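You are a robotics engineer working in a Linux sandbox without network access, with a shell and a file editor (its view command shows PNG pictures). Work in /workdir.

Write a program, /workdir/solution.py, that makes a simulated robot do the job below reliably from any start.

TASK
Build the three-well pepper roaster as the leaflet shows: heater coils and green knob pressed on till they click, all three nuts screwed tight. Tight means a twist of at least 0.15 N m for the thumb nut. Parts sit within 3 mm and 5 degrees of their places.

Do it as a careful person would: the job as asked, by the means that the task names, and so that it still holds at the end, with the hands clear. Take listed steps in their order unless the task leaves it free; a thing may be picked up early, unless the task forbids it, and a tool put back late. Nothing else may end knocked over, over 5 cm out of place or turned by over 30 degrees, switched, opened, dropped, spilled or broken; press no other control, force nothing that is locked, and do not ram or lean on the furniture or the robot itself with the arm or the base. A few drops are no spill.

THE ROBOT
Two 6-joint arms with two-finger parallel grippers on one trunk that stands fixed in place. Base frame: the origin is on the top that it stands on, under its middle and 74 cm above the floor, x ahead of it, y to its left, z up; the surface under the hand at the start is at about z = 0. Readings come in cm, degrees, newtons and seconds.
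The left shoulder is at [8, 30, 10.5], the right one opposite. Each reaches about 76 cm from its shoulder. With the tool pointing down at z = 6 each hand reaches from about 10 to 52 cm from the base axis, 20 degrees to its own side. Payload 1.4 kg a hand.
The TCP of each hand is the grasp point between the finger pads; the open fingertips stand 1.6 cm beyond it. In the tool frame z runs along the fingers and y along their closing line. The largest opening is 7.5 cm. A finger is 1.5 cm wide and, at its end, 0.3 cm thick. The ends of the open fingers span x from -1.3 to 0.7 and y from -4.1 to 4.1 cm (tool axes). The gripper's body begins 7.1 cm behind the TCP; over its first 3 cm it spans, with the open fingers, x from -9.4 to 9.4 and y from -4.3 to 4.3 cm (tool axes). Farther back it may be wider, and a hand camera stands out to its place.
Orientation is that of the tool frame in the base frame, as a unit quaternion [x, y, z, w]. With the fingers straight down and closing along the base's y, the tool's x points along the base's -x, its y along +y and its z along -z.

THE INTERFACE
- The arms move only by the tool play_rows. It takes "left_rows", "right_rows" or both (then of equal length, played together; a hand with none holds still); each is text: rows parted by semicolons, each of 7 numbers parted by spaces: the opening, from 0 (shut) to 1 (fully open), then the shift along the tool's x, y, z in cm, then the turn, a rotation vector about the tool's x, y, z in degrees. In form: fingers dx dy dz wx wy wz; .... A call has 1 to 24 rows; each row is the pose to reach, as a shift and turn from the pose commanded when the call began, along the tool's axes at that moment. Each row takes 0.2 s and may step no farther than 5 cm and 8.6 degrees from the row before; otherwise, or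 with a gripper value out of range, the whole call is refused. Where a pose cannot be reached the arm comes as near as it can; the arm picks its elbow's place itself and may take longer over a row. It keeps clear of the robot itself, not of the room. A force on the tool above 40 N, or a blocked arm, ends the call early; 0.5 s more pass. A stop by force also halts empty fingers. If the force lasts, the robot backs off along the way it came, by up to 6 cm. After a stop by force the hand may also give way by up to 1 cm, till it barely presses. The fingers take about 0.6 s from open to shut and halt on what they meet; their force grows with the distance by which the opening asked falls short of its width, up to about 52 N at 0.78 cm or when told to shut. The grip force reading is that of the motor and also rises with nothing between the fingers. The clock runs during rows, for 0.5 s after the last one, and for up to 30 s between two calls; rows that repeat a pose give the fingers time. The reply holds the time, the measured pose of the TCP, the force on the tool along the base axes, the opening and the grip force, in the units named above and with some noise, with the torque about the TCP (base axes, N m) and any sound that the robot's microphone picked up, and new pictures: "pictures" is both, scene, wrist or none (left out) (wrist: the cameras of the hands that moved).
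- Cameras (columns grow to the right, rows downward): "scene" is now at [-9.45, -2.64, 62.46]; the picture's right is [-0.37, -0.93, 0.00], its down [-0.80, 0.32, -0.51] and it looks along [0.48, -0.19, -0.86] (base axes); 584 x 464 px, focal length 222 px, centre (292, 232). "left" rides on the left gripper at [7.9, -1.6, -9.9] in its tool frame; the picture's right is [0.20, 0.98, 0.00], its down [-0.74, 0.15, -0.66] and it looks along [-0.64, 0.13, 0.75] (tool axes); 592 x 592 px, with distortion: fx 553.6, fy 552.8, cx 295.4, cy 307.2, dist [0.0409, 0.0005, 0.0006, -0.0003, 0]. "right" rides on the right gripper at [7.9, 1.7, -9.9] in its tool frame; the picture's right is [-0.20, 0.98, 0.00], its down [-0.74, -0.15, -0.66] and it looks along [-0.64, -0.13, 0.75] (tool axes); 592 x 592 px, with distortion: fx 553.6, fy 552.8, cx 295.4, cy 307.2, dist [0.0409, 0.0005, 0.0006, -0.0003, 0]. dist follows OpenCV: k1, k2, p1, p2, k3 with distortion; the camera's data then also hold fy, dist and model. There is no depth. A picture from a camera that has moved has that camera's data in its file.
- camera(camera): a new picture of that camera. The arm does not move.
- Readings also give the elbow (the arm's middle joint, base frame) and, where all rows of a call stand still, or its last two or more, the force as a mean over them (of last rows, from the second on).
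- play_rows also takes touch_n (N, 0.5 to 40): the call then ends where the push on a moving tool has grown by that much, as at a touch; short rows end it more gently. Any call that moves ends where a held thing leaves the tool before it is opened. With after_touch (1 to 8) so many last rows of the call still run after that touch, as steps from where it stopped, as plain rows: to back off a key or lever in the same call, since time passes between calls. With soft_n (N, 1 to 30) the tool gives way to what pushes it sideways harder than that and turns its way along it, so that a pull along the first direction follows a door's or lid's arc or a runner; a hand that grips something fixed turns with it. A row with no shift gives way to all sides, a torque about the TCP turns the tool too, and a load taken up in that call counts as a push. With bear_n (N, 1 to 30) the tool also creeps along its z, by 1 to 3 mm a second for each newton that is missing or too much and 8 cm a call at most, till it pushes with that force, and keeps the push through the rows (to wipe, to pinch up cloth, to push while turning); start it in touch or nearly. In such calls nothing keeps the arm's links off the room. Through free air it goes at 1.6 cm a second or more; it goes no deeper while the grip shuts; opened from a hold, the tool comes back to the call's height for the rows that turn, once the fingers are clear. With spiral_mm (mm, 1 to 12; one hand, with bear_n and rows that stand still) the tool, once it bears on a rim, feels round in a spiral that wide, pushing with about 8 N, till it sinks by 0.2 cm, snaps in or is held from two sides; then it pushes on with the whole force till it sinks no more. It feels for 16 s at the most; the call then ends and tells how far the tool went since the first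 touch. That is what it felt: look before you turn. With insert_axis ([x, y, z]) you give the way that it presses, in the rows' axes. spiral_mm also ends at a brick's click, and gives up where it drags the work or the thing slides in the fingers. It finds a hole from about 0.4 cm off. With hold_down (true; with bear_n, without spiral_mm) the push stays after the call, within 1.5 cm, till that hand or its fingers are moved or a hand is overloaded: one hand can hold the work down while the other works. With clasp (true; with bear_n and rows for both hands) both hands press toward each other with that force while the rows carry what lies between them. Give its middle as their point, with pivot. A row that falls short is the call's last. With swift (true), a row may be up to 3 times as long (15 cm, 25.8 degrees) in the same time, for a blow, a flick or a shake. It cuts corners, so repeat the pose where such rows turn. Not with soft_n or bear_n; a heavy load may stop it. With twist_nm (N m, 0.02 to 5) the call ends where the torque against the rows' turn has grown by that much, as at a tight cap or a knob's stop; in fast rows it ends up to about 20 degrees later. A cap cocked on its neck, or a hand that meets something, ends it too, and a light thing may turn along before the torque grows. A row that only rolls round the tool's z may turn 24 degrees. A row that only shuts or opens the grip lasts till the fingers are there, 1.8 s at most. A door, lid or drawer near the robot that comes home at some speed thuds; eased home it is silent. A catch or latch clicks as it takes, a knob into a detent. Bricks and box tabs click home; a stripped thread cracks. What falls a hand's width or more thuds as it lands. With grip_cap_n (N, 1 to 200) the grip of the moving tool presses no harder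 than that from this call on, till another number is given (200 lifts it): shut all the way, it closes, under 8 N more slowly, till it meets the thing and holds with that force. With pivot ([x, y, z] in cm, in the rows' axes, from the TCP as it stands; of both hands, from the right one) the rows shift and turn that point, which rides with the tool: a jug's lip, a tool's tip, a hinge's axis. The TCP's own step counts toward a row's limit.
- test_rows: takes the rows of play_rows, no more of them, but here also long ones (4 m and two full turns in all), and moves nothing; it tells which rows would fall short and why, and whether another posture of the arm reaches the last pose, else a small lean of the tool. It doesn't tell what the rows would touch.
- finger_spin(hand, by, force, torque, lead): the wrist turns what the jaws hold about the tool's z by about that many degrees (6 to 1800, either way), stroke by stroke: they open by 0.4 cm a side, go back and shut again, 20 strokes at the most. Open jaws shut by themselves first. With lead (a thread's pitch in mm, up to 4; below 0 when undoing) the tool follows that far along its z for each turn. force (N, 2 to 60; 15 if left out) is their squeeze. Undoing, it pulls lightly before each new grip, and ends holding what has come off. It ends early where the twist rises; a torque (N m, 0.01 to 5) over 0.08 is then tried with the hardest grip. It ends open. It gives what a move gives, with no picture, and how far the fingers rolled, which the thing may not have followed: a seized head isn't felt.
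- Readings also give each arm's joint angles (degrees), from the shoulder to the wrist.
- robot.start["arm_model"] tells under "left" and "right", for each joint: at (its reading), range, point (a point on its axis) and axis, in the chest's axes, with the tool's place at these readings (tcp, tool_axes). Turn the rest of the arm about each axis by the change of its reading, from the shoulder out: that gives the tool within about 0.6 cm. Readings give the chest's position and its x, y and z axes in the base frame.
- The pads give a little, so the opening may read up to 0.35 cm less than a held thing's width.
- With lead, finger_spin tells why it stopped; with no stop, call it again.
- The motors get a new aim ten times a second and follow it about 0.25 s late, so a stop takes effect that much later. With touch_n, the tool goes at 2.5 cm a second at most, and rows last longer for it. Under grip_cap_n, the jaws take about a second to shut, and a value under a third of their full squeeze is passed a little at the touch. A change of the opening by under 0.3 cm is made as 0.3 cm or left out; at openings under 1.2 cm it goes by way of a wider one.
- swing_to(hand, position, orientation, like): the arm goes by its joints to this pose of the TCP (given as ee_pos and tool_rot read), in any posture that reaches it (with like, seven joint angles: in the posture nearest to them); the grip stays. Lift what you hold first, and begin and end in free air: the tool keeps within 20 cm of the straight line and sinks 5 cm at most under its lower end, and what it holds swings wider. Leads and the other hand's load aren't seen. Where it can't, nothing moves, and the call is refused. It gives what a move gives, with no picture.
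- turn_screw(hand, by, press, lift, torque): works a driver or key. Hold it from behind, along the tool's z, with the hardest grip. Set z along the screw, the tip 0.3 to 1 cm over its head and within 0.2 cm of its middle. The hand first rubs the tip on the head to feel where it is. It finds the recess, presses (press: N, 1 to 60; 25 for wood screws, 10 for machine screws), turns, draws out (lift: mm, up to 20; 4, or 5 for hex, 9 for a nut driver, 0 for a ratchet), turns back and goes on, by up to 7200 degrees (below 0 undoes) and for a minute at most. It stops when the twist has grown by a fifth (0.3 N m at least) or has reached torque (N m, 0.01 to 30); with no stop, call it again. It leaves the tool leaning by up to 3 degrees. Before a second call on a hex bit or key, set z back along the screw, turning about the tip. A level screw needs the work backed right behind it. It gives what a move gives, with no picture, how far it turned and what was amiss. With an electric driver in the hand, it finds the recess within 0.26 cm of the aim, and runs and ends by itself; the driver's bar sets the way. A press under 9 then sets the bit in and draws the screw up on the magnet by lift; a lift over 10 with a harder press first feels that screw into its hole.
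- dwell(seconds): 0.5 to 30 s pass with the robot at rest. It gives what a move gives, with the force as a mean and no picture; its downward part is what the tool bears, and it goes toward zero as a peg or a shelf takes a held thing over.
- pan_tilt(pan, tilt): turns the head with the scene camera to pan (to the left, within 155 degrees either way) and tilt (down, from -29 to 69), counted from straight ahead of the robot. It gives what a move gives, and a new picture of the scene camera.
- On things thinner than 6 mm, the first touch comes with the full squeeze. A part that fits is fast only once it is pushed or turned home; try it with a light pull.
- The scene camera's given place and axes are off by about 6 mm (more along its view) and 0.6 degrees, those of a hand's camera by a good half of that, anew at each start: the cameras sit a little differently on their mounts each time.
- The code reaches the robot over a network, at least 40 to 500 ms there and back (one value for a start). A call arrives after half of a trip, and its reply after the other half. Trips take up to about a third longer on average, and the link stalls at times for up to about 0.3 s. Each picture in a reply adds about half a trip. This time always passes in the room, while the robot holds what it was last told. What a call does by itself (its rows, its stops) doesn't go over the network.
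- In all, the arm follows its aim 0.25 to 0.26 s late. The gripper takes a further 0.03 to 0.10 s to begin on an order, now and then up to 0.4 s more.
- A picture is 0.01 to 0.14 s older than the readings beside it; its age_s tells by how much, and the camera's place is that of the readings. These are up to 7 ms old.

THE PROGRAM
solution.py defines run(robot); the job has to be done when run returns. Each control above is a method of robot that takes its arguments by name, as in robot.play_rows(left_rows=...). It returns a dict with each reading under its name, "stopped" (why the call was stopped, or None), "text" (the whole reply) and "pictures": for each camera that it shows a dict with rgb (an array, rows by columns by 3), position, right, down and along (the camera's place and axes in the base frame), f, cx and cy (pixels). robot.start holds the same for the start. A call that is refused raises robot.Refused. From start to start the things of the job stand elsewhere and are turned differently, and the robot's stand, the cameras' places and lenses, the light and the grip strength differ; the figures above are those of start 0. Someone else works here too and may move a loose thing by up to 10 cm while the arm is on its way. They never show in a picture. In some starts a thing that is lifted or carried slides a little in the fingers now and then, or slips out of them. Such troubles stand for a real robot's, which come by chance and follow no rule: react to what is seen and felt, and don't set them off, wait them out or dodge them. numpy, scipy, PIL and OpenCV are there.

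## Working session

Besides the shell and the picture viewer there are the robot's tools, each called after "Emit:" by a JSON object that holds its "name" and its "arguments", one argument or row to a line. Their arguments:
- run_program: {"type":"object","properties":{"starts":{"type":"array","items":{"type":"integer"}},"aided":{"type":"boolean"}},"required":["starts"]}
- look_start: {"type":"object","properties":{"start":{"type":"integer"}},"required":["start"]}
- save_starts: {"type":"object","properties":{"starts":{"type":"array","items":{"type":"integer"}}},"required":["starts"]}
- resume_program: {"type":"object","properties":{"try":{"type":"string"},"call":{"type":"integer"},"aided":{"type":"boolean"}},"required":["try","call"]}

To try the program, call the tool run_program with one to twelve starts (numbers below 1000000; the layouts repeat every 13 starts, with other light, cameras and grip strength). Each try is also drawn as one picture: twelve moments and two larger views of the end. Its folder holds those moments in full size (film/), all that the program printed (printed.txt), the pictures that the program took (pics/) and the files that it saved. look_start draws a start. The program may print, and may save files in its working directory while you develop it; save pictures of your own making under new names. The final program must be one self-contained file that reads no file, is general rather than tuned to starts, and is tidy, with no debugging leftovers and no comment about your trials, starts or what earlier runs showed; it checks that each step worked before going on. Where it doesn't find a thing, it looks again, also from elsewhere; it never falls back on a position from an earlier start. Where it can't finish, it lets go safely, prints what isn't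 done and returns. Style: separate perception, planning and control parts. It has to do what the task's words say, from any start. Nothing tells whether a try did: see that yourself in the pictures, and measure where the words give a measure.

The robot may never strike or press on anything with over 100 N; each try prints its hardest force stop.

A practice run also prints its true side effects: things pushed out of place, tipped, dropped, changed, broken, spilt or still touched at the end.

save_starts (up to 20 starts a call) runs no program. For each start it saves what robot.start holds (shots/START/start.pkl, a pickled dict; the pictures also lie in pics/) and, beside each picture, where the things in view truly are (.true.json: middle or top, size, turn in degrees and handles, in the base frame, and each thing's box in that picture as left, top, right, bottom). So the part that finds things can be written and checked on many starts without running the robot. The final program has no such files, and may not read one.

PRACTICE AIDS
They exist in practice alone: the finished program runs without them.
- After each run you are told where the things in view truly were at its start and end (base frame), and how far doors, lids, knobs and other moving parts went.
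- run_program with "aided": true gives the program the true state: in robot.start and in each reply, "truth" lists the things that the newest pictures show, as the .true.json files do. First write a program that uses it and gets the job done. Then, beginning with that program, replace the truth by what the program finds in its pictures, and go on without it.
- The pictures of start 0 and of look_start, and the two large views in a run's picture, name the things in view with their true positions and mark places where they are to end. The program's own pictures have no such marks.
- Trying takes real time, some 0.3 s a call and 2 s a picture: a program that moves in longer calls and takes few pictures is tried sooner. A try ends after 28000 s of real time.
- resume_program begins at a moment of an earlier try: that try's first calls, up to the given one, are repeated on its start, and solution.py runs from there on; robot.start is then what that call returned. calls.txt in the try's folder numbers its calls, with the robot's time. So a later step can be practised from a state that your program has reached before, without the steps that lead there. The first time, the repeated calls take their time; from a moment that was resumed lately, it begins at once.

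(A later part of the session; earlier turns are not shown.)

View /tmp/m1.png

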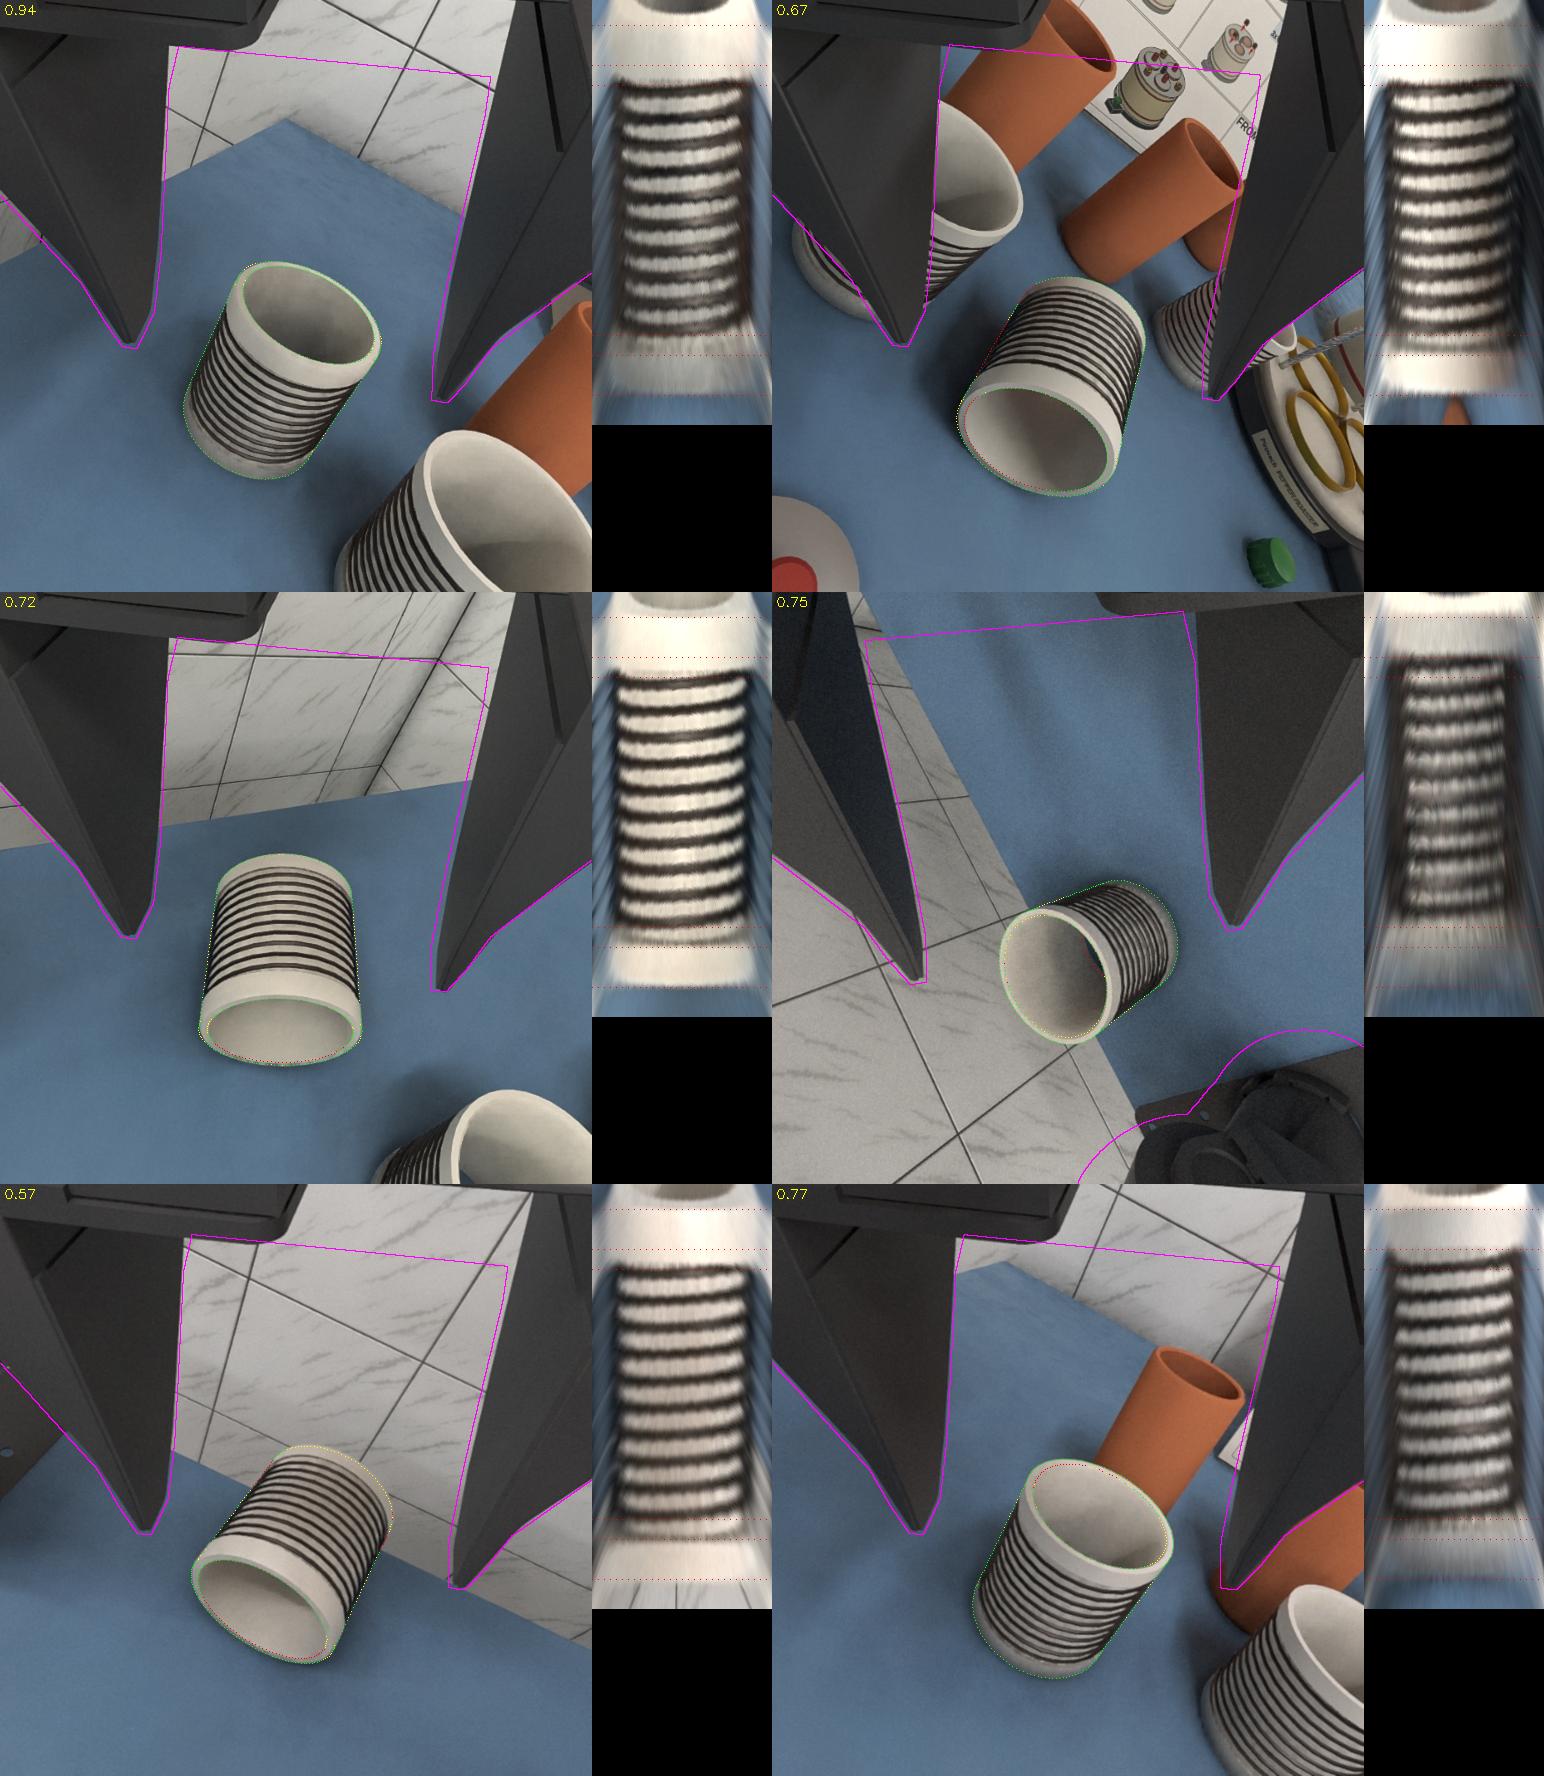

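```bash
cd /workdir/dev; python t41.py 7:47 7:75 0:49 0:76; grep -h "collar" ../runs/048_start{4,10,11,58}/log.txt | cut -c1-100 | head -50; sed -n 75,106p p1_shapes.py
```

```text
  [40] collar 0.7900000000000004 top faces True lean 90 flip False cheat True
  [64] collar 0.6700000000000003 top faces True lean 90 flip False cheat True
  [94] collar 1.1300000000000008 top faces False lean 180 flip False cheat False
  [99] collar 1.1350000000000007 top faces False lean 180 flip False cheat False
  [128] collar 1.1500000000000008 top faces False lean 90 flip False cheat False
  [150] collar 0.7700000000000004 top faces True lean 0 flip False cheat False
  [39] collar 0.7500000000000003 top faces True lean 90 flip False cheat True
  [61] collar 1.185000000000001 top faces False lean 180 flip False cheat True
  [163] collar 1.1500000000000008 top faces False lean 180 flip False cheat False
  [165] collar 1.1500000000000008 top faces False lean 180 flip False cheat False
  [190] collar 0.7300000000000003 top faces True lean 90 flip False cheat False
  [217] collar 0.7900000000000004 top faces True lean 0 flip False cheat False
  [39] collar 1.2500000000000009 top faces False lean 90 flip False cheat True
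  [61] collar 1.1500000000000008 top faces True lean 0 flip True cheat True
  [146] collar 1.1300000000000008 top faces True lean 0 flip True cheat False
  [148] collar 1.1300000000000008 top faces True lean 0 flip True cheat False
  [156] collar 1.1050000000000009 top faces True lean 0 flip True cheat False
  [158] collar 1.1000000000000008 top faces True lean 0 flip True cheat False
  [187] collar 1.2500000000000009 top faces False lean 90 flip False cheat False
  [210] collar None top faces True lean 0 flip False cheat False
  [46] collar 0.7300000000000003 top faces True lean 90 flip False cheat True
  [74] collar 0.7700000000000004 top faces True lean 90 flip False cheat True
  [92] collar 0.7300000000000003 top faces True lean 90 flip False cheat True
  [119] collar 0.7700000000000004 top faces True lean 0 flip False cheat True
              Solid(0.79, 0.58, 2.8, BLACK)],
    "well": [Solid(2.985, 0.35, 11.17, (CLAY, CLAY, CLAY_INSIDE), bore=2.53, rough=0.035, lying=(CLAY_END, CLAY, CLAY_INSIDE)),
             Solid(2.7, 0.1, 1.0, CLAY_INSIDE, outlined=False, lying=(CLAY_END,) * 3),
             Solid(2.55, 0.0, 0.4, CLAY, outlined=False, lying=(CLAY_END,) * 3)],
    "coil": [Solid(3.5, 6.67, 7.4, COIL_RIM, bore=3.19), Solid(3.47, 1.6, 6.67, COIL_SIDE, bore=3.25, rough=0.05),
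             Solid(3.49, 0.25, 1.6, COIL_RIM, bore=3.25),
             Solid(3.3, 0.0, 7.0, (COIL_RIM, COIL_INSIDE, COIL_INSIDE), bore=3.1, outlined=False)],
    "lid": [Solid(3.05, 0.8, 1.1, (LID_FACE, STEEL, STEEL), lying=(STEEL,) * 3), Solid(0.88, 1.53, 3.06, RED, rough=0.03),
            Solid(0.75, 3.06, 3.22, RED, rough=0.03), Solid(1.0, 1.1, 1.53, LID_FACE, outlined=False),
            Solid(2.3, 0.0, 0.8, (LID_FACE, SHADE, SHADE), outlined=False, lying=(LID_FACE, STEEL, STEEL))],
    "nut": [Solid(1.1, 0.04, 1.38, (BRASS, BRASS_SIDE, SHADE), bore=0.37, rough=0.055, lying=(BRASS_SIDE, BRASS, SHADE))],
    "knob": [Solid(1.245, 0.9, 1.645, GREEN), Solid(1.31, 0.04, 0.9, GREEN, rough=0.08),
             Solid(0.33, 0.03, 0.9, SOCKET, outlined=False)],
}
# What is alike in a coil either way up.
PLAIN_COIL = [Solid(3.49, 0.07, 7.36, (COIL_RIM, COIL_RIM, COIL_INSIDE), bore=3.14, rough=0.04),
              Solid(3.491, 1.15, 6.25, COIL_SIDE, bore=3.3, outlined=False)]
COUNTS = {"base": 1, "shell": 1, "plate": 1, "coil": 3, "well": 3, "lid": 3, "nut": 3, "knob": 1}
PRESSED = ("coil", "knob")
PERIOD = {"base": 360, "plate": 120}
WEIGHT = {"shell": 2.0, "plate": 1.0, "well": 1.0, "coil": 1.0, "lid": 0.2, "nut": 0.2, "knob": 0.1}
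# The tilts at which a part can be seen to rest after a fall. A nut looks the same either way up.
FALLEN = {"coil": (90, 180), "well": (90, 180), "nut": (90,), "lid": (138, 180), "knob": (90, 180)}
EITHER_END, WIDEST_TOP_COLLAR = ("coil", "well", "knob"), 1.0


def resting(kind, tilt):
    """The pose of a part that touches the table, tilted toward +x, with its middle over the origin."""
    body = Body(SHAPES[kind], pose(rotation=about_y(tilt)))
    return shifted(body.frame, (-body.middle[0], 0.0, -body.levels[0]))

Traceback (most recent call last):
  File "/workdir/dev/t41.py", line 18, in <module>
    run,tag=a.split(':'); d=lv('048_start'+run,tag); W=d['world']; v=W.view(d['name'],d['picture']); W.mask_robot(v)
                            ~~^^^^^^^^^^^^^^^^^^^^^
  File "<string>", line 38, in lv
IndexError: list index out of range
```

View /tmp/m1.png

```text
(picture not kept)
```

```bash
cd /workdir/dev; grep -n "suspect" p*.py; sed -n 1,75p p5_world.py
```

```text
p5_world.py:105:    It is `suspect` as long as it may have fallen over unseen. `width` is what lay between the fingers when it was taken.
p5_world.py:110:        self.kind, self.known, self.suspect, self.play = kind, False, False, spread_of(0, 0)
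p5_world.py:129:        return (0, *FALLEN.get(self.kind, ())) if self.suspect else (0,)
p5_world.py:145:        self.suspect = False
p5_world.py:176:        bodies = self.bodies(without=[part for part in self.parts if part.suspect or part.fallen])
p5_world.py:295:        part.suspect = True
p5_world.py:383:                      and self.find(view, part, (0,), 0.5 if part.suspect else 0.55).good
p5_world.py:410:        """Tells from a close view how a suspect part rests, about where it is believed to be. Else it is refuted.
p8_job.py:21:            if not (crowded and any(part.suspect for part in self.world.missing(kind))):
p8_job.py:98:        """Looks from close by how a suspect part rests. The ends of one that lies show best along its axis."""
p8_job.py:110:        part.suspect = not part.known
p8_job.py:118:            suspects = [part for part in self.world.parts if part.known and part.suspect]
p8_job.py:119:            for part in suspects:
p8_job.py:121:            if all(part.known for part in suspects):
p8_job.py:204:            part.suspect, part.taken_from = True, part.body.middle * (1, 1, 0)
p8_job.py:353:        part.suspect = True
# ======================================================================================
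# Perception: one Kalman filter over the errors of arms and cameras and the parts' poses
# ======================================================================================
class Belief:
    def __init__(self):
        self.mean, self.cov = np.zeros(0), np.zeros((0, 0))

    def add(self, deviations):
        """New unknowns with these standard deviations. Gives their place in the state."""
        self.mean = np.r_[self.mean, np.zeros(len(deviations))]
        self.cov = block_diag(self.cov, np.diag(np.square(deviations)))
        return slice(len(self.mean) - len(deviations), len(self.mean))

    def fade(self, block, keep, root):
        """Keeps only a share of what is known about some unknowns, and adds noise to them."""
        keep = np.broadcast_to(keep, len(root))
        self.mean[block] *= keep
        self.cov[block] *= keep[:, None]
        self.cov[:, block] *= keep
        self.cov[block, block] += root @ root.T

    def learn(self, slopes, expected, fit):
        gain = self.cov @ slopes.T @ np.linalg.inv(expected)
        self.mean += gain @ fit.twist
        self.cov -= gain @ (expected - fit.spread) @ gain.T
        self.cov = (self.cov + self.cov.T) / 2


class Mounted:
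    """Something that rides on a carrier, or stands fixed if it has none, at a pose that is not known exactly."""

    def __init__(self, belief, carrier, local, root):
        self.belief, self.block = belief, belief.add(np.zeros(6))
        self.mount(carrier, local, root)

    def mount(self, carrier, local, root):
        self.carrier, self.local = carrier, local
        self.belief.fade(self.block, 0.0, root)

    def loosen(self, root):
        self.belief.fade(self.block, 1.0, root)

    @property
    def relative(self):
        return self.local @ twist_motion(self.belief.mean[self.block], ORIGIN)

    @property
    def frame(self):
        return self.relative if self.carrier is None else self.carrier.frame @ self.relative

    def slopes(self, pivot):
        """Its twist about the pivot for each unknown of the filter."""
        result = np.zeros((6, len(self.belief.mean))) if self.carrier is None else self.carrier.slopes(pivot)
        result[:, self.block] += frame_twists(self.frame, pivot)
        return result


class Hand:
    """Where a tool truly is: the joints are off their readings by offsets, bending, play and a changing rest."""
    WOBBLE = np.array([0.1, 0.1, 0.1, 0.18, 0.18, 0.18])

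    def __init__(self, belief, side):
        self.belief, self.side = belief, side
        self.stand = Mounted(belief, None, pose(SHOULDER[side]), spread_of(0.35, 0.35))
        self.blocks = [belief.add(deviations) for deviations in
                       ([1.5] * 6, [0.2, 0.06, 0.06, 0.5, 0.7, 0.7], [0.2] * 6, self.WOBBLE)]
        self.joints, self.lag, self.gap = None, np.zeros(6), WIDEST

    def read(self, joints, lag, gap):
        if self.joints is not None:
            keep = np.exp(-np.abs(joints - self.joints) / 15 - np.abs(joints - self.joints).max() / 60 - 0.003)
            self.belief.fade(self.blocks[-1], keep, np.diag(self.WOBBLE * np.sqrt(1 - keep ** 2)))
        self.joints, self.lag, self.gap = joints, lag, gap

    def _causes(self, joints, lag):
```

```bash
cd /workdir/dev; cat p8_job.py
```

```text
# ======================================================================================
# The job: looking for the parts
# ======================================================================================
SAFE_HEIGHT, MOST_LOOKS = 24.0, 12


class Scout:
    """Moves the cameras about till the parts are known."""

    def __init__(self, rig):
        self.rig, self.world = rig, rig.world

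    def take_in(self, view, crowded=False):
        """Checks all the known parts that a view shows, and searches it for the others.

        A lost part may lie any way round, and is too easily mistaken in a view that is `crowded` by an arm.
        """
        self.world.find_all(view, self.world.built())
        self.world.check_loose(view)
        for kind in COUNTS:
            if not (crowded and any(part.suspect for part in self.world.missing(kind))):
                self.world.search(view, kind)
        if len(self.world.built()) == 1:
            self.world.orient_base(view)
        self.world.take_bounds()
        self.world.note_searched(view)
        if view.camera.carrier is None:
            self.world.note_leaflet(view)

    def look_at(self, target, distance, elevations=(50, 65, 85), azimuths=range(0, 360, 30), sides=SHOULDER):
        """The view of a point from a hand's camera, or None if no arm can get there."""
        floor = max([0.0] + [part.body.height for part in self.world.missing()])
        for side in sorted(sides, key=lambda side: abs(flat_distance(SHOULDER[side], target) - 28)):
            arm = self.rig.use(side)
            space = arm.space(floor)
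            choices = chain(space.viewpoints(target, distance, elevations, azimuths),
                            space.viewpoints(target, 0.75 * distance, (45, 60, 75), azimuths))
            for joints in islice(choices, 3):
                try:
                    arm.travel(joints, WIDEST, floor)
                except Trouble:
                    continue
                return arm.view()
        return None

    def look_round(self, spot, elevations):
        """A wide view of the table round a spot, or None. Close to a shoulder, the camera has to aim farther out."""
        shoulder = min(SHOULDER.values(), key=partial(flat_distance, spot))
        targets = [spot + way * unit((spot - shoulder) * (1, 1, 0)) for way in (0, 6, 9, 12)]
        return next(filter(None, (self.look_at(target, 40.0, elevations) for target in targets)), None)

    def overlook(self, swing=None):
        """The scene camera's view with the arms drawn in."""
        for arm in self.rig.arms.values():
            arm.park(swing)
        return self.rig.view("scene")

    def search(self):
        """Looks for whatever is missing: from above, with the arms one way and the other, then from close by."""
        for swing in (None, 20.0):
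            if self.world.missing():
                self.take_in(self.overlook(swing))
        for count in range(MOST_LOOKS):
            spot = self.world.likeliest_spot(self.world.missing()[0]) if self.world.missing() else None
            if spot is None:
                break
            view = self.look_round(spot, (60, 75, 88) if count % 2 else (75, 88))
            if view is not None:
                self.take_in(view)

    def measure_base(self):
        """Both hands see the base from close by, which also tells how each arm is off its readings."""
        for side in SHOULDER:
            view = self.look_at(self.world.base.place + 6 * UP, 34.0, sides=[side])
            if view is not None:
                self.take_in(view)

    def survey(self):
        for arm in self.rig.arms.values():
            self.rig.view(arm.side, self.rig.robot.start)
            arm.withdraw(30.0)
        for _ in range(2):
            self.search()
            if self.world.base.known:
                return self.measure_base()
            self.world.forget_search()
        raise Trouble("the base is not to be found")

    def follow_base(self):
        """Finds the base again after it has been moved, by the largest thing on it."""
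        view, base = self.overlook(), self.world.base
        outer = max(self.world.built(), key=lambda part: self.world.edges_in_view(view, part))
        base.loosen(spread_of((5, 5, 0), (0, 0, 8)))
        self.world.find(view, outer, (0,))
        self.world.find_all(view, self.world.built())

    def examine(self, part):
        """Looks from close by how a suspect part rests. The ends of one that lies show best along its axis."""
        distance = 19.0 + part.body.height
        for _ in range(2):
            endwise = part.fallen and lean(part.frame) < 120
            azimuths = bearing(part.frame[:3, 2]) + np.array([0, 25, -25, 180, 155, 205]) if endwise else range(0, 360, 30)
            view = (self.look_at(part.body.middle, distance, (40, 55), azimuths)
                    or self.look_at(part.body.middle, distance + 5, (50, 65, 80)))
            if view is not None:
                self.world.find_all(view, self.world.built())
                self.world.identify(view, part)
            if view is None or endwise or not (part.known and part.fallen):
                break
        part.suspect = not part.known

    def refresh(self, kind):
        """Makes sure that the picture of the table is up to date before a part of this kind is fetched."""
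        self.take_in(self.rig.view("scene"), crowded=True)
        for _ in range(3):
            if self.world.missing():
                self.search()
            suspects = [part for part in self.world.parts if part.known and part.suspect]
            for part in suspects:
                self.examine(part)
            if all(part.known for part in suspects):
                break
        self.world.take_bounds()
        if self.world.missing(kind):
            self.world.forget_search()


# ======================================================================================
# The job: taking a part and fitting it
# ======================================================================================
NUDGES = [(0, 0, 0), (0, 0, 0), (0.16, 0, 0), (-0.16, 0, 0), (0, 0.16, 0), (0, -0.16, 0)]
PRESSES = (8, 15, 22, 28, 33, 37, 52)
RUNNING_GRIP, TIGHT, STIFFENING, WRIST_FRICTION = 20, 0.25, 0.09, 0.15


class BaseMoved(Trouble):
    """The base is not where it was."""


class WrongWayUp(Trouble):
    """The held part has to be turned over."""


def holds(arm, width):
    return abs(arm.hand.gap + 0.1 - width) < min(0.45, 0.5 * width)


class Fitter:
    """Takes parts, and sets, presses or screws them in place. It counts the clicks, and keeps the nuts' last twists."""

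    def __init__(self, rig):
        self.rig, self.world, self.base = rig, rig.world, rig.world.base
        self.clicks, self.twists = 0, []

    def look(self, arm, part):
        """Finds a part with the hand's camera. At the base, all that is built tells where the hand is."""
        view = arm.view()
        if part.carrier is None:
            seen = self.world.is_there(view, part)
            if seen and self.world.check_loose(view, without=[part]):
                raise Trouble(f"something beside the {part.kind} has been moved")
            return seen
        self.check_base(view, part)
        if part is not arm.load:
            return self.world.find(view, part, least_share=0.35).good
        if not self.world.find_held(view, part):
            raise Trouble(f"the {part.kind} has shifted in the fingers")
        return True

    def check_base(self, view, part):
        fits = self.world.find_all(view, [other for other in self.world.built() if other is not part])
        if fits and max(fit.share for fit in fits.values()) < 0.2:
            raise BaseMoved("the base is not where it was")

    def height(self, part, goal):
        """How far a part is above a pose on the base."""
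        return part.place[2] - (self.base.frame @ goal)[2, 3]

    def tool_for(self, part, goal, lift=0.0):
        """Where the tool has to be for the held part to be this far above a pose on the base."""
        return shifted(self.base.frame @ goal, lift * UP) @ inverse(part.relative)

    @staticmethod
    def check_hold(arm, part):
        if not holds(arm, part.width):
            raise Trouble(f"the fingers do not hold the {part.kind}")

    def keep_sight(self, arm, part):
        if not self.look(arm, part):
            self.world.lose(part)
            raise Trouble(f"the {part.kind} is not where it was")

    def pick(self, arm, part, plan):
        hold, part.width = plan.hold, plan.width
        lift, within = clearing_lift(part.body, part.frame @ hold), np.clip(0.3 * (plan.opening - plan.width), 0.1, 0.2)
        part.failed_grasps.append((plan.side, plan.pitch))
        arm.go_above(part.frame @ hold, (lift + 3, lift + 1.5, lift), plan.opening)
        for count in range(4):
            self.keep_sight(arm, part)
            if count and arm.miss(shifted(part.frame @ hold, (lift - 0.4) * UP)) < 1.3 * within:
                break
            arm.settle(shifted(part.frame @ hold, (lift - 0.4) * UP), within)
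        if part.carrier is None:
            part.suspect, part.taken_from = True, part.body.middle * (1, 1, 0)
        arm.ease(part.frame @ hold, 0.4)
        self.keep_sight(arm, part)
        if arm.miss(part.frame @ hold) > 0.25 and arm.hand.frame[2, 3] < (part.frame @ hold)[2, 3] + 0.5:
            arm.settle(part.frame @ hold, 0.2, tries=2)
        if arm.miss(part.frame @ hold) > 0.45:
            raise Trouble(f"the fingers do not get round the {part.kind}")
        relative = inverse(arm.hand.frame) @ part.frame
        arm.grip(0.0)
        self.check_hold(arm, part)
        squared = pose(rotation=aligning(relative[:3, 2], unit(relative[:3, 2] * (1, 0, 1)))) @ relative
        squared[1, 3] = np.sign(relative[1, 3]) * GRIPS[part.kind].aside
        part.ride(arm.hand, squared)
        arm.load = part
        arm.rise(2.5)
        self.check_hold(arm, part)
        self.world.find_held(arm.view(), part)

    def bring(self, arm):
        """Carries the held part over its seat. Gives the pose on the base that it is to take."""
        part, top = arm.load, GRIPS[arm.load.kind].gates[0] + HOVER
        stance = seat_stance(Space(self.world, arm.side, None, [part]), part.kind, self.base.frame @ pose(part.seat),
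                             inverse(part.relative), least_gap=-0.3)
        if stance is None:
            raise Trouble(f"the {arm.side} arm cannot set the {part.kind} down")
        goal = pose(part.seat, about_z(stance.yaw))
        arm.go_above(self.tool_for(part, goal), top + np.array([5.0 if part.kind == "knob" else 2.5, 1.5, 0.5, 0.0]))
        self.check_hold(arm, part)
        part.loosen(part.play)
        self.look(arm, part)
        arm.settle(self.tool_for(part, goal, top), 0.15, tries=2)
        self.look(arm, part)
        if GRIPS[part.kind].circle:
            self.check_base(self.rig.view("scene"), part)
        return goal

    def align(self, arm, goal, lift):
        """Holds the part exactly over a pose, as checked in a picture."""
        for _ in range(3):
            arm.settle(self.tool_for(arm.load, goal, lift), 0.06)
            self.look(arm, arm.load)
            if arm.miss(self.tool_for(arm.load, goal, lift)) < 0.09:
                break

    def sink(self, arm, goal, gate, bottom):
        """Lowers the part through a gate in short stages. Tells whether it followed."""
        part, grip, first = arm.load, GRIPS[arm.load.kind], max(gate - 0.8, bottom)
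        if grip.circle and gate == grip.gates[-1]:
            arm.ease(self.tool_for(part, goal, bottom - 0.1), 0.035, CALMING[3::2], grip.circle)
            return self.height(part, goal) < first
        for level in np.linspace(first, bottom, 1 + int(np.ceil((first - bottom) / 2.5))):
            tool = self.tool_for(part, goal, level)
            arm.ease(tool, 0.15 if level == first else 0.45, CALMING[3::2])
            if self.height(part, goal) > level + 0.35 and grip.coax:
                arm.push(tool, part.place, np.r_[np.full(16, grip.coax), np.zeros(5)], 1.1)
            if self.height(part, goal) > level + 0.35:
                return False
        return True

    def lower(self, arm, goal):
        """Threads the held part through its gates. Where it hangs, it is lifted and tried again a little aside."""
        grip = GRIPS[arm.load.kind]
        for gate, bottom in zip(grip.gates, [gate + 0.5 for gate in grip.gates[1:]] + [grip.rest - 0.1]):
            for nudge in NUDGES:
                self.align(arm, shifted(goal, nudge), gate + 0.35)
                if self.sink(arm, shifted(goal, nudge), gate, bottom):
                    break
                arm.rise(max(gate + 0.6 - self.height(arm.load, goal), 0.3))
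                arm.load.loosen(arm.load.play)
                self.base.loosen(0.3 * self.base.play)
                self.look(arm, arm.load)
            else:
                raise Trouble(f"the {arm.load.kind} does not go in")

    def press(self, arm, goal):
        """Pushes the held part home, harder and harder till it clicks."""
        part, before = arm.load, 0.0
        tool = shifted(arm.hand.frame, -max(self.height(part, goal), 0.0) * UP)
        for force in PRESSES:
            if arm.clicked:
                break
            stopped = arm.push(tool, part.place, np.r_[np.linspace(before, force, 4)[1:], force], 0.5)
            before = 0.0 if stopped else force
        arm.push(tool, part.place, np.linspace(before, 0, 5))
        if not arm.clicked:
            raise Trouble(f"the {part.kind} did not click")
        self.clicks += 1

    def feel_thread(self, arm, goal):
        """A nut that is the right way up comes to rest on the thread. One that slides over it is taken off again."""
        nut, clear = arm.load, GRIPS["nut"].rest / 2
        arm.ease(self.tool_for(nut, goal, -0.05), 0.3, CALMING[3::2])
        if self.height(nut, goal) < clear:
            nut.loosen(2 * nut.play)
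            self.look(arm, nut)
        if self.height(nut, goal) < clear:
            arm.rise(3.0)
            nut.ride(arm.hand, inverse(arm.hand.frame) @ nut.body.upended)
            raise WrongWayUp("the nut is the wrong way up")

    @staticmethod
    def let_go(arm, part, opening):
        arm.load = None
        arm.grip(opening)
        arm.rise(clearing_lift(part.body, arm.hand.frame))

    def sits_right(self, arm, part):
        """Looks whether a part that has been let go rests on its seat."""
        part.loosen(spread_of((0, 0, 0.1), 0))
        seen = self.look(arm, part)
        off = part.relative[:3, 3] - part.seat
        return seen and off[2] < GRIPS[part.kind].rest + 0.25 and np.hypot(*off[:2]) < 0.3 and lean(part.relative) < 4

    def fit(self, arm):
        """Puts the held part in its place and checks that it sits there."""
        part, pressed = arm.load, arm.load.kind in PRESSED
        goal = self.bring(arm)
        arm.sounds = []
        self.lower(arm, goal)
        if pressed:
            self.press(arm, goal)
        elif part.kind == "nut":
            self.feel_thread(arm, goal)
        part.sit_on(self.base, goal if pressed else shifted(goal, 0.93 * GRIPS[part.kind].rest * UP))
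        part.seated = part.fast = pressed
        self.let_go(arm, part, GRIPS[part.kind].release)
        self.base.loosen(0.2 * self.base.play)
        if not (self.sits_right(arm, part) or pressed):
            arm.withdraw(arm.hand.frame[2, 3] + 4)
            if not self.sits_right(arm, part):
                raise Trouble(f"the {part.kind} does not sit right")
        if not pressed:
            part.seated, part.fast = True, part.kind != "nut"

    def put_down(self, arm):
        """Sets the held part on a free spot of the table, else where it came from; upright if that can be done."""
        part, opening = arm.load, min(arm.load.width + 1.8, WIDEST)
        space, hold = Space(self.world, arm.side, None, [part]), inverse(part.relative)
        found = (plan_setting_down(space, part.kind, hold, opening, free_spots(self.world, part))
                 or plan_setting_down(space, part.kind, hold, opening, [pose(part.taken_from)]))
        if found is None:
            raise Trouble(f"there is no room to put the {part.kind} down")
        tool = found[1]
        arm.go_above(tool, (5, 3, 1.5))
        part.loosen(part.play)
        self.world.find_held(arm.view(), part)
        tool = off_table(shifted(tool, -Body(SHAPES[part.kind], tool @ part.relative).levels[0] * UP))
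        arm.settle(shifted(tool, 1.2 * UP), 0.2, tries=2)
        arm.ease(shifted(tool, -0.3 * UP), 0.2)
        part.suspect = True
        part.rest_at(part.frame if lean(part.frame) > 77 else pose(part.place), 0.5)
        self.let_go(arm, part, opening)

    def screw(self, nut):
        """Turns a nut that sits on its rod, stroke by stroke, till it is tight."""
        opening, goal = GRIPS["nut"].opening, pose(nut.seat)
        side, grasp, first, last = plan_turning([Space(self.world, side, None, [nut], alone=True) for side in SHOULDER],
                                                self.base.frame @ goal)
        arm, yaw, free_twists = self.rig.use(side), (first + last) / 2, []

        def tool(angle):
            return self.base.frame @ goal @ pose(max(self.height(nut, goal), NUT_GRIP_LIFT) * UP, about_z(angle)) @ grasp

        def stroke(start, end, gap, **options):
            count = 1 + int(abs(end - start) / 7.5)
            shares = np.r_[0.0, 0.4, np.arange(1, count), count - 0.4, count] / count
            arm.sweep([tool(start + share * (end - start)) for share in shares], gap, 0.0 if gap else 1.5, nut.place, **options)
            return end

        arm.go_above(tool(yaw), (3.5, 2.5, 1.8), opening)
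        self.look(arm, nut)
        arm.settle(tool(yaw), 0.12, tries=3)
        for count in range(int(3600 / (first - last))):
            stroke(yaw, first, opening)
            if count % 3 == 0:
                self.look(arm, nut)
            arm.grip(0.0)
            self.check_hold(arm, nut)
            yaw = stroke(first, first - 20, 0.0)
            free_twists.append(min(arm.twist, WRIST_FRICTION))
            twists = [arm.twist - np.median(free_twists)]
            while max(twists[-3:]) > STIFFENING and max(twists) < TIGHT and yaw - 7 > last:
                yaw = stroke(yaw, yaw - 7, 0.0)
                twists.append(arm.twist - np.median(free_twists))
            if max(twists) >= TIGHT and self.height(nut, goal) < 0.2:
                nut.sit_on(self.base, goal)
                nut.fast = True
                self.twists.append(max(twists))
                return self.let_go(arm, nut, GRIPS["nut"].release)
            yaw = stroke(yaw, last, 0.0, grip_cap_n=RUNNING_GRIP)
            nut.local = shifted(nut.local, -np.clip(self.height(nut, goal), 0.0, (first - last) / 360 * THREAD_PITCH) * UP)
            nut.loosen(spread_of((0, 0, 0.03), 0))
            arm.grip(opening)
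        raise Trouble("the nut did not get tight")


# ======================================================================================
# The job: the leaflet's steps
# ======================================================================================
STEPS = ("coil", "well", "shell", "plate", "nut", "lid", "knob")
MOST_SETBACKS, TRIES_IN_HAND = 10, 2


class Job:
    """Works through the leaflet. `mishaps` are what may interrupt it: a step, a call, or a fit that does not work out."""

    def __init__(self, robot):
        self.rig = Rig(robot)
        self.world, self.arms = self.rig.world, self.rig.arms
        self.scout, self.fitter = Scout(self.rig), Fitter(self.rig)
        self.tries_in_hand, self.mishaps = 0, (Trouble, robot.Refused, ValueError, cv2.error)

    def undone(self, kind):
        return [part for part in self.world.parts if part.kind == kind and not part.fast]

    def shift(self, part):
        """Picks a part up only to put it down elsewhere. Tells whether there was a way to."""
        plan = plan_shifting(self.world, part)
        if plan is not None:
            self.tries_in_hand = TRIES_IN_HAND
            part.awkward_places.append(part.body.middle)
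            self.fitter.pick(self.rig.use(plan.side), part, plan)
        return plan is not None

    def fetch(self, kind):
        """Picks up the next part of a kind.

        One that has fallen over, or that no arm can bring to its seat, is first stood on a better spot.
        If it cannot even be taken, its nearest neighbour is moved away, and if that fails too, it is searched for anew.
        """
        self.scout.refresh(kind)
        loose = [part for part in self.undone(kind) if part.known]
        if not loose:
            raise Trouble(f"a {kind} is not to be found")
        if any(self.shift(part) for part in loose if part.fallen):
            return
        part, seat, plan = (loose[0], None, None) if all(part.fallen for part in loose) else next_transfer(self.world, kind)
        if plan is not None:
            part.seat, self.tries_in_hand = seat, 0
            self.fitter.pick(self.rig.use(plan.side), part, plan)
        elif not any(map(self.shift, [part] * (not part.fallen) + self.world.neighbours(part))):
            if part.carrier is None:
                self.world.refute(part)
            raise Trouble(f"no arm can take the {kind}")

    def advance(self, kind):
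        """Does the next thing toward having all parts of a kind in place."""
        busy = [arm for arm in self.arms.values() if arm.load is not None]
        on_rods = [part for part in self.undone(kind) if part.seated]
        if busy and self.tries_in_hand < TRIES_IN_HAND:
            self.tries_in_hand += 1
            self.fitter.fit(busy[0])
        elif busy:
            self.fitter.put_down(busy[0])
        elif on_rods:
            self.fitter.screw(on_rods[0])
        else:
            self.fetch(kind)

    def recover(self, trouble):
        """Takes stock of what the hands hold, and draws them clear of the work."""
        for arm in self.arms.values():
            if arm.load is not None and not holds(arm, arm.load.width):
                self.world.lose(arm.load)
                arm.load = None
            if arm.load is None and arm.opening == 0:
                arm.grip(min(arm.hand.gap + 1.8, WIDEST))
            arm.withdraw(SAFE_HEIGHT + (0.0 if arm.load is None else GRIPS[arm.load.kind].tip - 4))
        if isinstance(trouble, BaseMoved):
            self.scout.follow_base()
        elif isinstance(trouble, WrongWayUp):
            self.tries_in_hand = TRIES_IN_HAND

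    def step(self, kind):
        """One of the leaflet's steps, taken up again after each setback."""
        setbacks, trouble = 0, None
        for _ in range(4 * (COUNTS[kind] + MOST_SETBACKS)):
            try:
                if trouble is not None:
                    self.recover(trouble)
                if not self.undone(kind):
                    return
                trouble = None
                self.advance(kind)
            except self.mishaps as error:
                setbacks, trouble = setbacks + 1, error
                print(f"Setback: {error}.")
                if setbacks > MOST_SETBACKS:
                    break
        raise Trouble(f"the step with the {kind} cannot be finished")

    def build(self):
        self.scout.survey()
        for kind in STEPS:
            self.step(kind)

    def wind_up(self):
        """Puts down what is still held, and takes the hands clear."""
        for arm in self.arms.values():
            try:
                if arm.load is not None:
                    self.fitter.put_down(arm)
                arm.withdraw(SAFE_HEIGHT)
                arm.park()
            except self.mishaps as error:
                print(f"The {arm.side} hand could not be taken clear: {error}.")

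    def report(self):
        left = [f"{len(self.undone(kind))} {kind}(s)" for kind in STEPS if self.undone(kind)]
        twists = ", ".join(f"{twist:.2f} N m" for twist in self.fitter.twists) or "none"
        print("Not fitted: " + ", ".join(left) + "." if left else "The roaster is built.",
              f"Clicks heard: {self.fitter.clicks}. Nuts tightened with: {twists}.")


def run(robot):
    job = Job(robot)
    try:
        job.build()
    except job.mishaps as error:
        print(f"Stopped: {error}.")
    job.wind_up()
    job.report()
```

```bash
cd /workdir/dev; sed -n 100,160p p5_world.py; sed -n 228,408p p5_world.py; cat ed.py
```

```text
class Part(Mounted):
    """A part on the table, in a hand or on the base. `play` is how it may shift unseen where it is now.

    It is `seated` once it sits on its `seat`, and `fast` once it needs no more pressing or turning.
    It is `suspect` as long as it may have fallen over unseen. `width` is what lay between the fingers when it was taken.
    """

    def __init__(self, belief, kind):
        super().__init__(belief, None, np.eye(4), spread_of(0, 0))
        self.kind, self.known, self.suspect, self.play = kind, False, False, spread_of(0, 0)
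        self.seat, self.seated, self.fast = None, False, False
        self.width, self.taken_from, self.failed_grasps, self.awkward_places = 0.0, None, [], []

    @property
    def place(self):
        return self.frame[:3, 3]

    @property
    def body(self):
        return Body(SHAPES[self.kind], self.frame)

    @property
    def fallen(self):
        return lean(self.frame) > 60

    @property
    def tilts(self):
        """The tilts at which it may rest on the table."""
        return (0, *FALLEN.get(self.kind, ())) if self.suspect else (0,)

    def rest_at(self, frame, doubt):
        """Takes the part to rest on the table near this pose."""
        tilt = min((*self.tilts, 180), key=lambda tilt: abs(tilt - lean(frame)))
        rest, turning = resting(self.kind, tilt), 1.5 if tilt % 180 else float(self.kind in PERIOD)
        spot = pose(Body(SHAPES[self.kind], frame).middle * (1, 1, 0), about_z(bearing(frame[:3, 2 if tilt % 180 else 0])))
        to_own = frame_twists(inverse(rest), ORIGIN)
        self.mount(None, spot @ rest, to_own @ spread_of((doubt, doubt, 0.01), (0.03, 0.03, 8.0 * turning)))
        self.known, self.play = True, to_own @ spread_of((0.1, 0.1, 0), (0, 0, 0.6 * turning))

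    def ride(self, hand, relative):
        """Takes the part to be held. It can slide along the pads and swivel between them."""
        self.play = frame_twists(inverse(relative), ORIGIN) @ spread_of((0.07, 0.025, 0.07), (0.35, 0.9, 0.35))
        self.play[5] *= 1.0 if self.kind in PERIOD else 0.01
        self.mount(hand, relative, 1.5 * self.play)
        self.suspect = False

    def sit_on(self, base, local):
        self.play = spread_of(0.06, (0.4, 0.4, 0.4 * (self.kind in PERIOD)))
        self.mount(base, local, self.play)


SPOTS, BACK_ROW = table_grid(2.0) + 0.7 * UP, np.arange(*TABLE_Y)


class World:
    """All that the program knows about where things are."""

    def __init__(self):
        self.belief = Belief()
        self.hands = {side: Hand(self.belief, side) for side in SHOULDER}
            view.frame = view.camera.frame
        return fit.good

    def observe_fingers(self, view):
        """Learns how a hand's camera sits from where it shows its own fingers."""
        hand = view.camera.carrier
        frame, blocks = hand.frame, finger_blocks(hand.gap)

        def sketch(motion, coarseness, _):
            return finger_outline(view, [carry(motion @ frame, block) for block in blocks], 5 * coarseness)
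        return self._accept(view, self._measure(view, hand, frame[:3, 3], 4.0, sketch), 0.6, 40)

    def _match(self, view, part):
        body, others = part.body, self.bodies(without=[part])
        spacing = np.clip(0.2 * body.radius * view.focal[0] / np.linalg.norm(body.middle - view.eye), 1.5, 5.0)

        def sketch(motion, coarseness, beyond):
            return body_outline(view, Body(body.solids, motion @ body.frame), others, spacing * coarseness, beyond)
        return self._measure(view, part, body.middle, max(body.radius, body.height / 2), sketch)

    def find(self, view, part, doubts=(0, 3, 9), least_share=0.45):
        """Looks for a part where it is believed to be, allowing for a shift only if that explains the picture better."""
        before, best = self.belief.cov.copy(), None
        for doubt in doubts:
            part.loosen(doubt * part.play)
            fit = self._match(view, part)
            if best is None or (fit.count > 1.15 * best.count + 3 and fit.share > best.share + 0.08):
                best, loosened = fit, self.belief.cov
            self.belief.cov = before.copy()
            if best.share > 0.62:
                break
        self.belief.cov = loosened
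        if not self._accept(view, best, least_share, 10):
            self.belief.cov = before
        return best

    def find_held(self, view, part):
        """Observes a part in the fingers, even one that has swivelled far. The dark knob may hardly show there."""
        return (self.find(view, part, least_share=0.35).good or self.find(view, part, (20, 35), 0.5).good
                or part.kind == "knob")

    def edges_in_view(self, view, part):
        """About how many pixels of its outline a part should show."""
        if not (part.known and (part in self.built() or view.covers(part.body))):
            return 0
        spacing = np.clip(0.5 * part.body.radius * view.focal[0] / np.linalg.norm(part.place - view.eye), 2.0, 9.0)
        return spacing * len(body_outline(view, part.body, self.bodies(without=[part]), spacing))

    def find_all(self, view, parts):
        """Observes those of the parts that show in a view, beginning with the one that shows most.

        Gives the fits of those that ought to show well.
        """
        edges, fits = {part: self.edges_in_view(view, part) for part in parts}, {}
        for part in sorted(parts, key=edges.get, reverse=True):
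            if edges[part] >= 60:
                fits[part] = self.find(view, part, (0, 3) if edges[part] >= 400 or part.carrier is None else (0,))
        return {part: fit for part, fit in fits.items() if edges[part] >= (150 if view.camera.carrier else 90)}

    def built(self):
        return [part for part in self.parts if part.known and self.base in (part, part.carrier)]

    def lose(self, part):
        """Gives up where a part was believed to be, and makes the table round there due for a search."""
        nearness = np.exp(-0.5 * (np.linalg.norm((SPOTS - part.place)[..., :2], axis=-1) / 8) ** 2)
        self.unsearched = np.maximum(self.unsearched, 0.15 + 10 * nearness)
        part.known = part.seated = part.fast = False
        part.suspect = True

    def refute(self, part):
        """Loses a part that cannot be borne out where it was found. The scene camera is no longer believed there."""
        self.refuted.append((part.kind, part.body.middle))
        self.lose(part)

    def forget_search(self):
        """After a search in vain, every place is open again."""
        self.unsearched[:] = 1.0
        self.refuted.clear()

    def note_pop(self):
        """Something that had clicked home has come off: the one that is nearest to a hand."""
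        fitted = [part for part in self.parts if part.kind in PRESSED and (part.fast or isinstance(part.carrier, Hand))]
        if fitted:
            part = min(fitted, key=lambda part: min(np.linalg.norm(hand.frame[:3, 3] - part.body.middle)
                                                    for hand in self.hands.values()))
            part.seated = part.fast = False
            part.loosen(3 * part.play)

    def is_there(self, view, part):
        """Observes a part on the table. A faint outline is excused where no mat shows in its place."""
        fit = self.find(view, part)
        if fit.good or mat_showing(view, part.body, self.bodies(without=[part])) > 0.08:
            return fit.good
        return self.find(view, part, (0,), 0.3).share > 0.18

    def check_loose(self, view, without=()):
        """Observes the parts on the table. Gives those that are not where they were, and are now lost."""
        fits = self.find_all(view, [part for part in self.parts[1:] if part.carrier is None and part not in without])
        gone = [part for part, fit in fits.items()
                if fit.share < 0.3 and mat_showing(view, part.body, self.bodies(without=[part])) > 0.22]
        for part in gone:
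            self.lose(part)
        return gone

    def note_searched(self, view):
        spots = SPOTS.reshape(-1, 3)
        away = np.linalg.norm(spots - view.eye, axis=1)
        seen = ((view.depth(spots) > 5) & (view.sight(view.project(spots), 25) > away)
                & (cast(view.eye, unit(spots - view.eye), self.bodies() + FEET)[0] > away - 0.5))
        left = np.clip(away / 150, 0.05, 1) ** 2 if view.camera.carrier else 0.4
        self.unsearched *= np.where(seen, left, 1.0).reshape(self.unsearched.shape)

    def likeliest_spot(self, part):
        """Where to look next for a part, or None if all has been searched."""
        near_base = np.exp(-(np.linalg.norm(SPOTS - self.base.place, axis=-1) / 50) ** 2) if self.base.known else 1.0
        chances = self.unsearched * near_base * self.free_for(part, SPOTS) * self.within_bounds(SPOTS, -2.0, -2.0)
        chances = ndimage.gaussian_filter(chances, 3.0, mode="constant")
        if chances.max() < 0.004:
            return None
        spot = SPOTS[np.unravel_index(np.argmax(chances), chances.shape)]
        self.unsearched *= 1 - 0.7 * np.exp(-0.5 * (np.linalg.norm(SPOTS - spot, axis=-1) / 7) ** 2)
        return spot

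    def within_bounds(self, places, margin, aside):
        back, left, right = self.bounds
        x, y = places[..., 0], places[..., 1]
        return (x > 8 + margin) & (x < back - margin) & (y < left - aside) & (y > right + aside)

    def free_for(self, part, places, margin=-0.8):
        """Whether the part's middle could be over each of these places. With a margin, the others count in full."""
        radius = SHAPES[part.kind][0].radius
        free = np.all([np.linalg.norm(places - foot.place, axis=-1) > 5 + max(2 * margin, 0) for foot in FEET], axis=0)
        for other in self.parts:
            if other.known and other is not part and other.carrier is None:
                body = other.body
                reach = np.hypot(body.radius, other.fallen * body.height / 2) if margin > 0 else body.solids[0].radius
                free &= np.linalg.norm((places - body.middle)[..., :2], axis=-1) > radius + reach + margin
        return free

    def neighbours(self, part):
        """The loose parts close to one, the nearest first."""
        gaps = {other: flat_distance(other.body.middle, part.body.middle) - other.body.radius for other in self.parts[1:]
                if other.known and other.carrier is None and other is not part}
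        return [other for other in sorted(gaps, key=gaps.get) if gaps[other] < part.body.height + 5]

    def missing(self, *kinds):
        return [part for part in self.parts if not part.known and (part.kind in kinds or not kinds)]

    def _try_at(self, view, part, frames):
        """Takes a part to rest near that one of these poses which the picture bears out best, if any."""
        def merit(frame):
            part.rest_at(frame, 1.0)
            return self._match(view, part).merit
        part.rest_at(max(frames, key=merit) if len(frames) > 1 else frames[0], 1.0)
        part.known = (in_the_open(view, part.body, self.bodies(without=[part])) > 0.35
                      and self.find(view, part, (0,), 0.5 if part.suspect else 0.55).good
                      and self.free_for(part, part.body.middle * (1, 1, 0)))

    def search(self, view, kind):
        """Looks anywhere in the picture for the parts of this kind that are not known.

        From afar, the leaflet and the robot's feet can pass for fallen parts, so those count only within the bounds.
        """
        missing, afar = self.missing(kind), view.camera.carrier is None
        if not missing:
            return

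        def room(tilt, places):
            return self.free_for(missing[0], places) & (self.within_bounds(places, -1.0, 0.0) if tilt and afar else True)
        barred = [place for other, place in self.refuted if other == kind and afar]
        likely = [(score, tilt, frame, Body(SHAPES[kind], frame).middle * (1, 1, 0)) for tilt in missing[0].tilts
                  for score, frame in likely_poses(view, kind, tilt, partial(room, tilt), len(missing) + 3)]
        likely = [found for found in likely if all(flat_distance(found[3], place) > 1.5 for place in barred)]
        for _, tilt, frame, place in sorted(likely, key=lambda found: -found[0]):
            if missing and self.free_for(missing[0], place):
                rivals = [rival for _, other, rival, spot in likely
                          if other != tilt and flat_distance(spot, place) < 1 + missing[0].body.height / 2]
                yaws = range(0, 120, 20) if kind in PERIOD else [0]
                self._try_at(view, missing[0], [frame @ pose(rotation=about_z(yaw)) for yaw in yaws] + rivals)
                missing = self.missing(kind)

def sub(f,a,b):
    s=open(f).read(); assert s.count(a)==1,(f,a,s.count(a)); open(f,'w').write(s.replace(a,b))
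def between(f,a,b,new):
    s=open(f).read(); i=s.index(a); j=s.index(b,i+1) if b else len(s); open(f,'w').write(s[:i]+new+s[j:])
```

```bash
cd /workdir/runs; sed -n 362,440p 048_start7/log.txt | cut -c1-150 | grep -v "_scene"
```

```text
  [225] look_at [26.74 26.32  3.5 ] True []
     225_left coil 0.82/242 [ 0.47  0.55  0.04  0.07 -0.1  -0.91]
  [225] collar 0.9100000000000005 top faces False lean 90 flip True cheat False
     225_left coil 0.67/243 [ 0.14  0.26  0.05  0.15 -0.14 -0.05]
  [225] identify coil True [27.31 27.12  3.5 ] tilt 90 axis -121 TRUE [27.1, 26.6] [-1.4, 8.3] tilt 90 yaw 148.0
   -> known True lean 90 8.3] tilt 90 yaw 148.0
[225 t=660] pick coil [29.21 30.3 ] left pitch 35 yaw 59 roll -0 merit 0.7 2.7
     227_left coil 0.87/192 [-0.08  0.22  0.05  0.11  0.12  0.28]
    [228] ease left miss 0.29 [ 0.69 -0.1  -0.02 -0.22  0.21  0.34] F [-1.5  0.1 -1.4]
    [229] ease left miss 0.19 [ 0.25 -0.01  0.13  0.25 -0.06 -0.17] F [-0.1 -1.2  0.1]
    [230] ease left miss 0.15 [-0.36  0.19  0.01 -0.06  0.04 -0.09] F [-0.5  0.  -0.7]
     231_left coil 0.71/308 [-0.02  0.05  0.01  0.31 -0.13 -0.16]
    [233] ease left miss 0.13 [-0.22  0.15 -0.12 -0.17  0.09 -0.34] F [ 1.4 -1.  -1.2]
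     234_left coil 0.69/334 [-0.02 -0.11  0.01  0.14 -0.13 -0.08]
     237_left coil 0.82/379 [-0.01 -0.04  0.02  0.34 -0.2  -0.13]
  [237] picked gap 6.83 [ 0.18 -0.01 -0.13  0.14 -0.3   0.03]
     239_left coil 0.90/487 [ 0.    0.01 -0.    0.15  0.02 -0.01]
    [241] ease left miss 0.09 [-0.05  0.07  0.03 -0.19  0.19  0.36] F [-1.1 -1.3 -1.2]
    [243] ease left miss 0.22 [-0.07 -0.01 -0.35  0.2  -0.46 -0.  ] F [ 1.3  1.8 -1.7]
  [245] put down coil [26.98 28.08  3.7 ] tilt 0
CHECKPOINT down245 call 245 t 719.0
  [248] look_at [26.27 28.12  3.7 ] True []
     248_left coil 0.80/280 [ 0.18  0.47 -0.06  0.78 -0.12 -0.04]
  [248] collar 1.1300000000000008 top faces True lean 0 flip True cheat False
     248_left coil 0.70/213 [0.16 0.09 0.07 0.26 0.33 0.01]
  [248] identify coil True [26.62 28.6   3.7 ] tilt 180 axis 147 TRUE [26.5, 28.2] [0.0, 7.4] tilt 180 yaw -120.0
   -> known True lean 180 4] tilt 180 yaw -120.0
  [250] look_at [26.62 28.6   3.7 ] True []
     250_left coil 0.81/282 [-0.23 -0.25 -0.1   0.52 -0.09 -0.02]
  [250] collar 1.1300000000000008 top faces True lean 0 flip True cheat False
     250_left coil 0.70/219 [0.16 0.09 0.04 0.14 0.37 0.01]
  [250] identify coil True [26.55 28.4   3.7 ] tilt 180 axis 159 TRUE [26.5, 28.2] [0.0, 7.4] tilt 180 yaw -120.0
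   -> known True lean 180 4] tilt 180 yaw -120.0
[251 t=741] pick coil [26.55 28.4 ] right pitch 56 yaw 59 roll 0 merit 0.9 0.9
     254_right coil 0.00/0! [-0.  0.  0.  0.  0.  0.]
     254_right coil 0.00/0! [-0.  0.  0.  0.  0.  0.]
  [254] lose coil [26.55 28.4   7.4 ]
  [254 t=750] recover [(7.49, [23.2, 28.6, 14.3])]
the coil is not where it was
CHECKPOINT trouble254 call 254 t 749.7
  [261] look_at [26.2  28.08  3.7 ] True []
     261_left coil 0.81/280 [ 0.35  0.32  0.02  0.5  -0.57 -0.02]
  [261] collar 1.1300000000000008 top faces True lean 0 flip True cheat False
```

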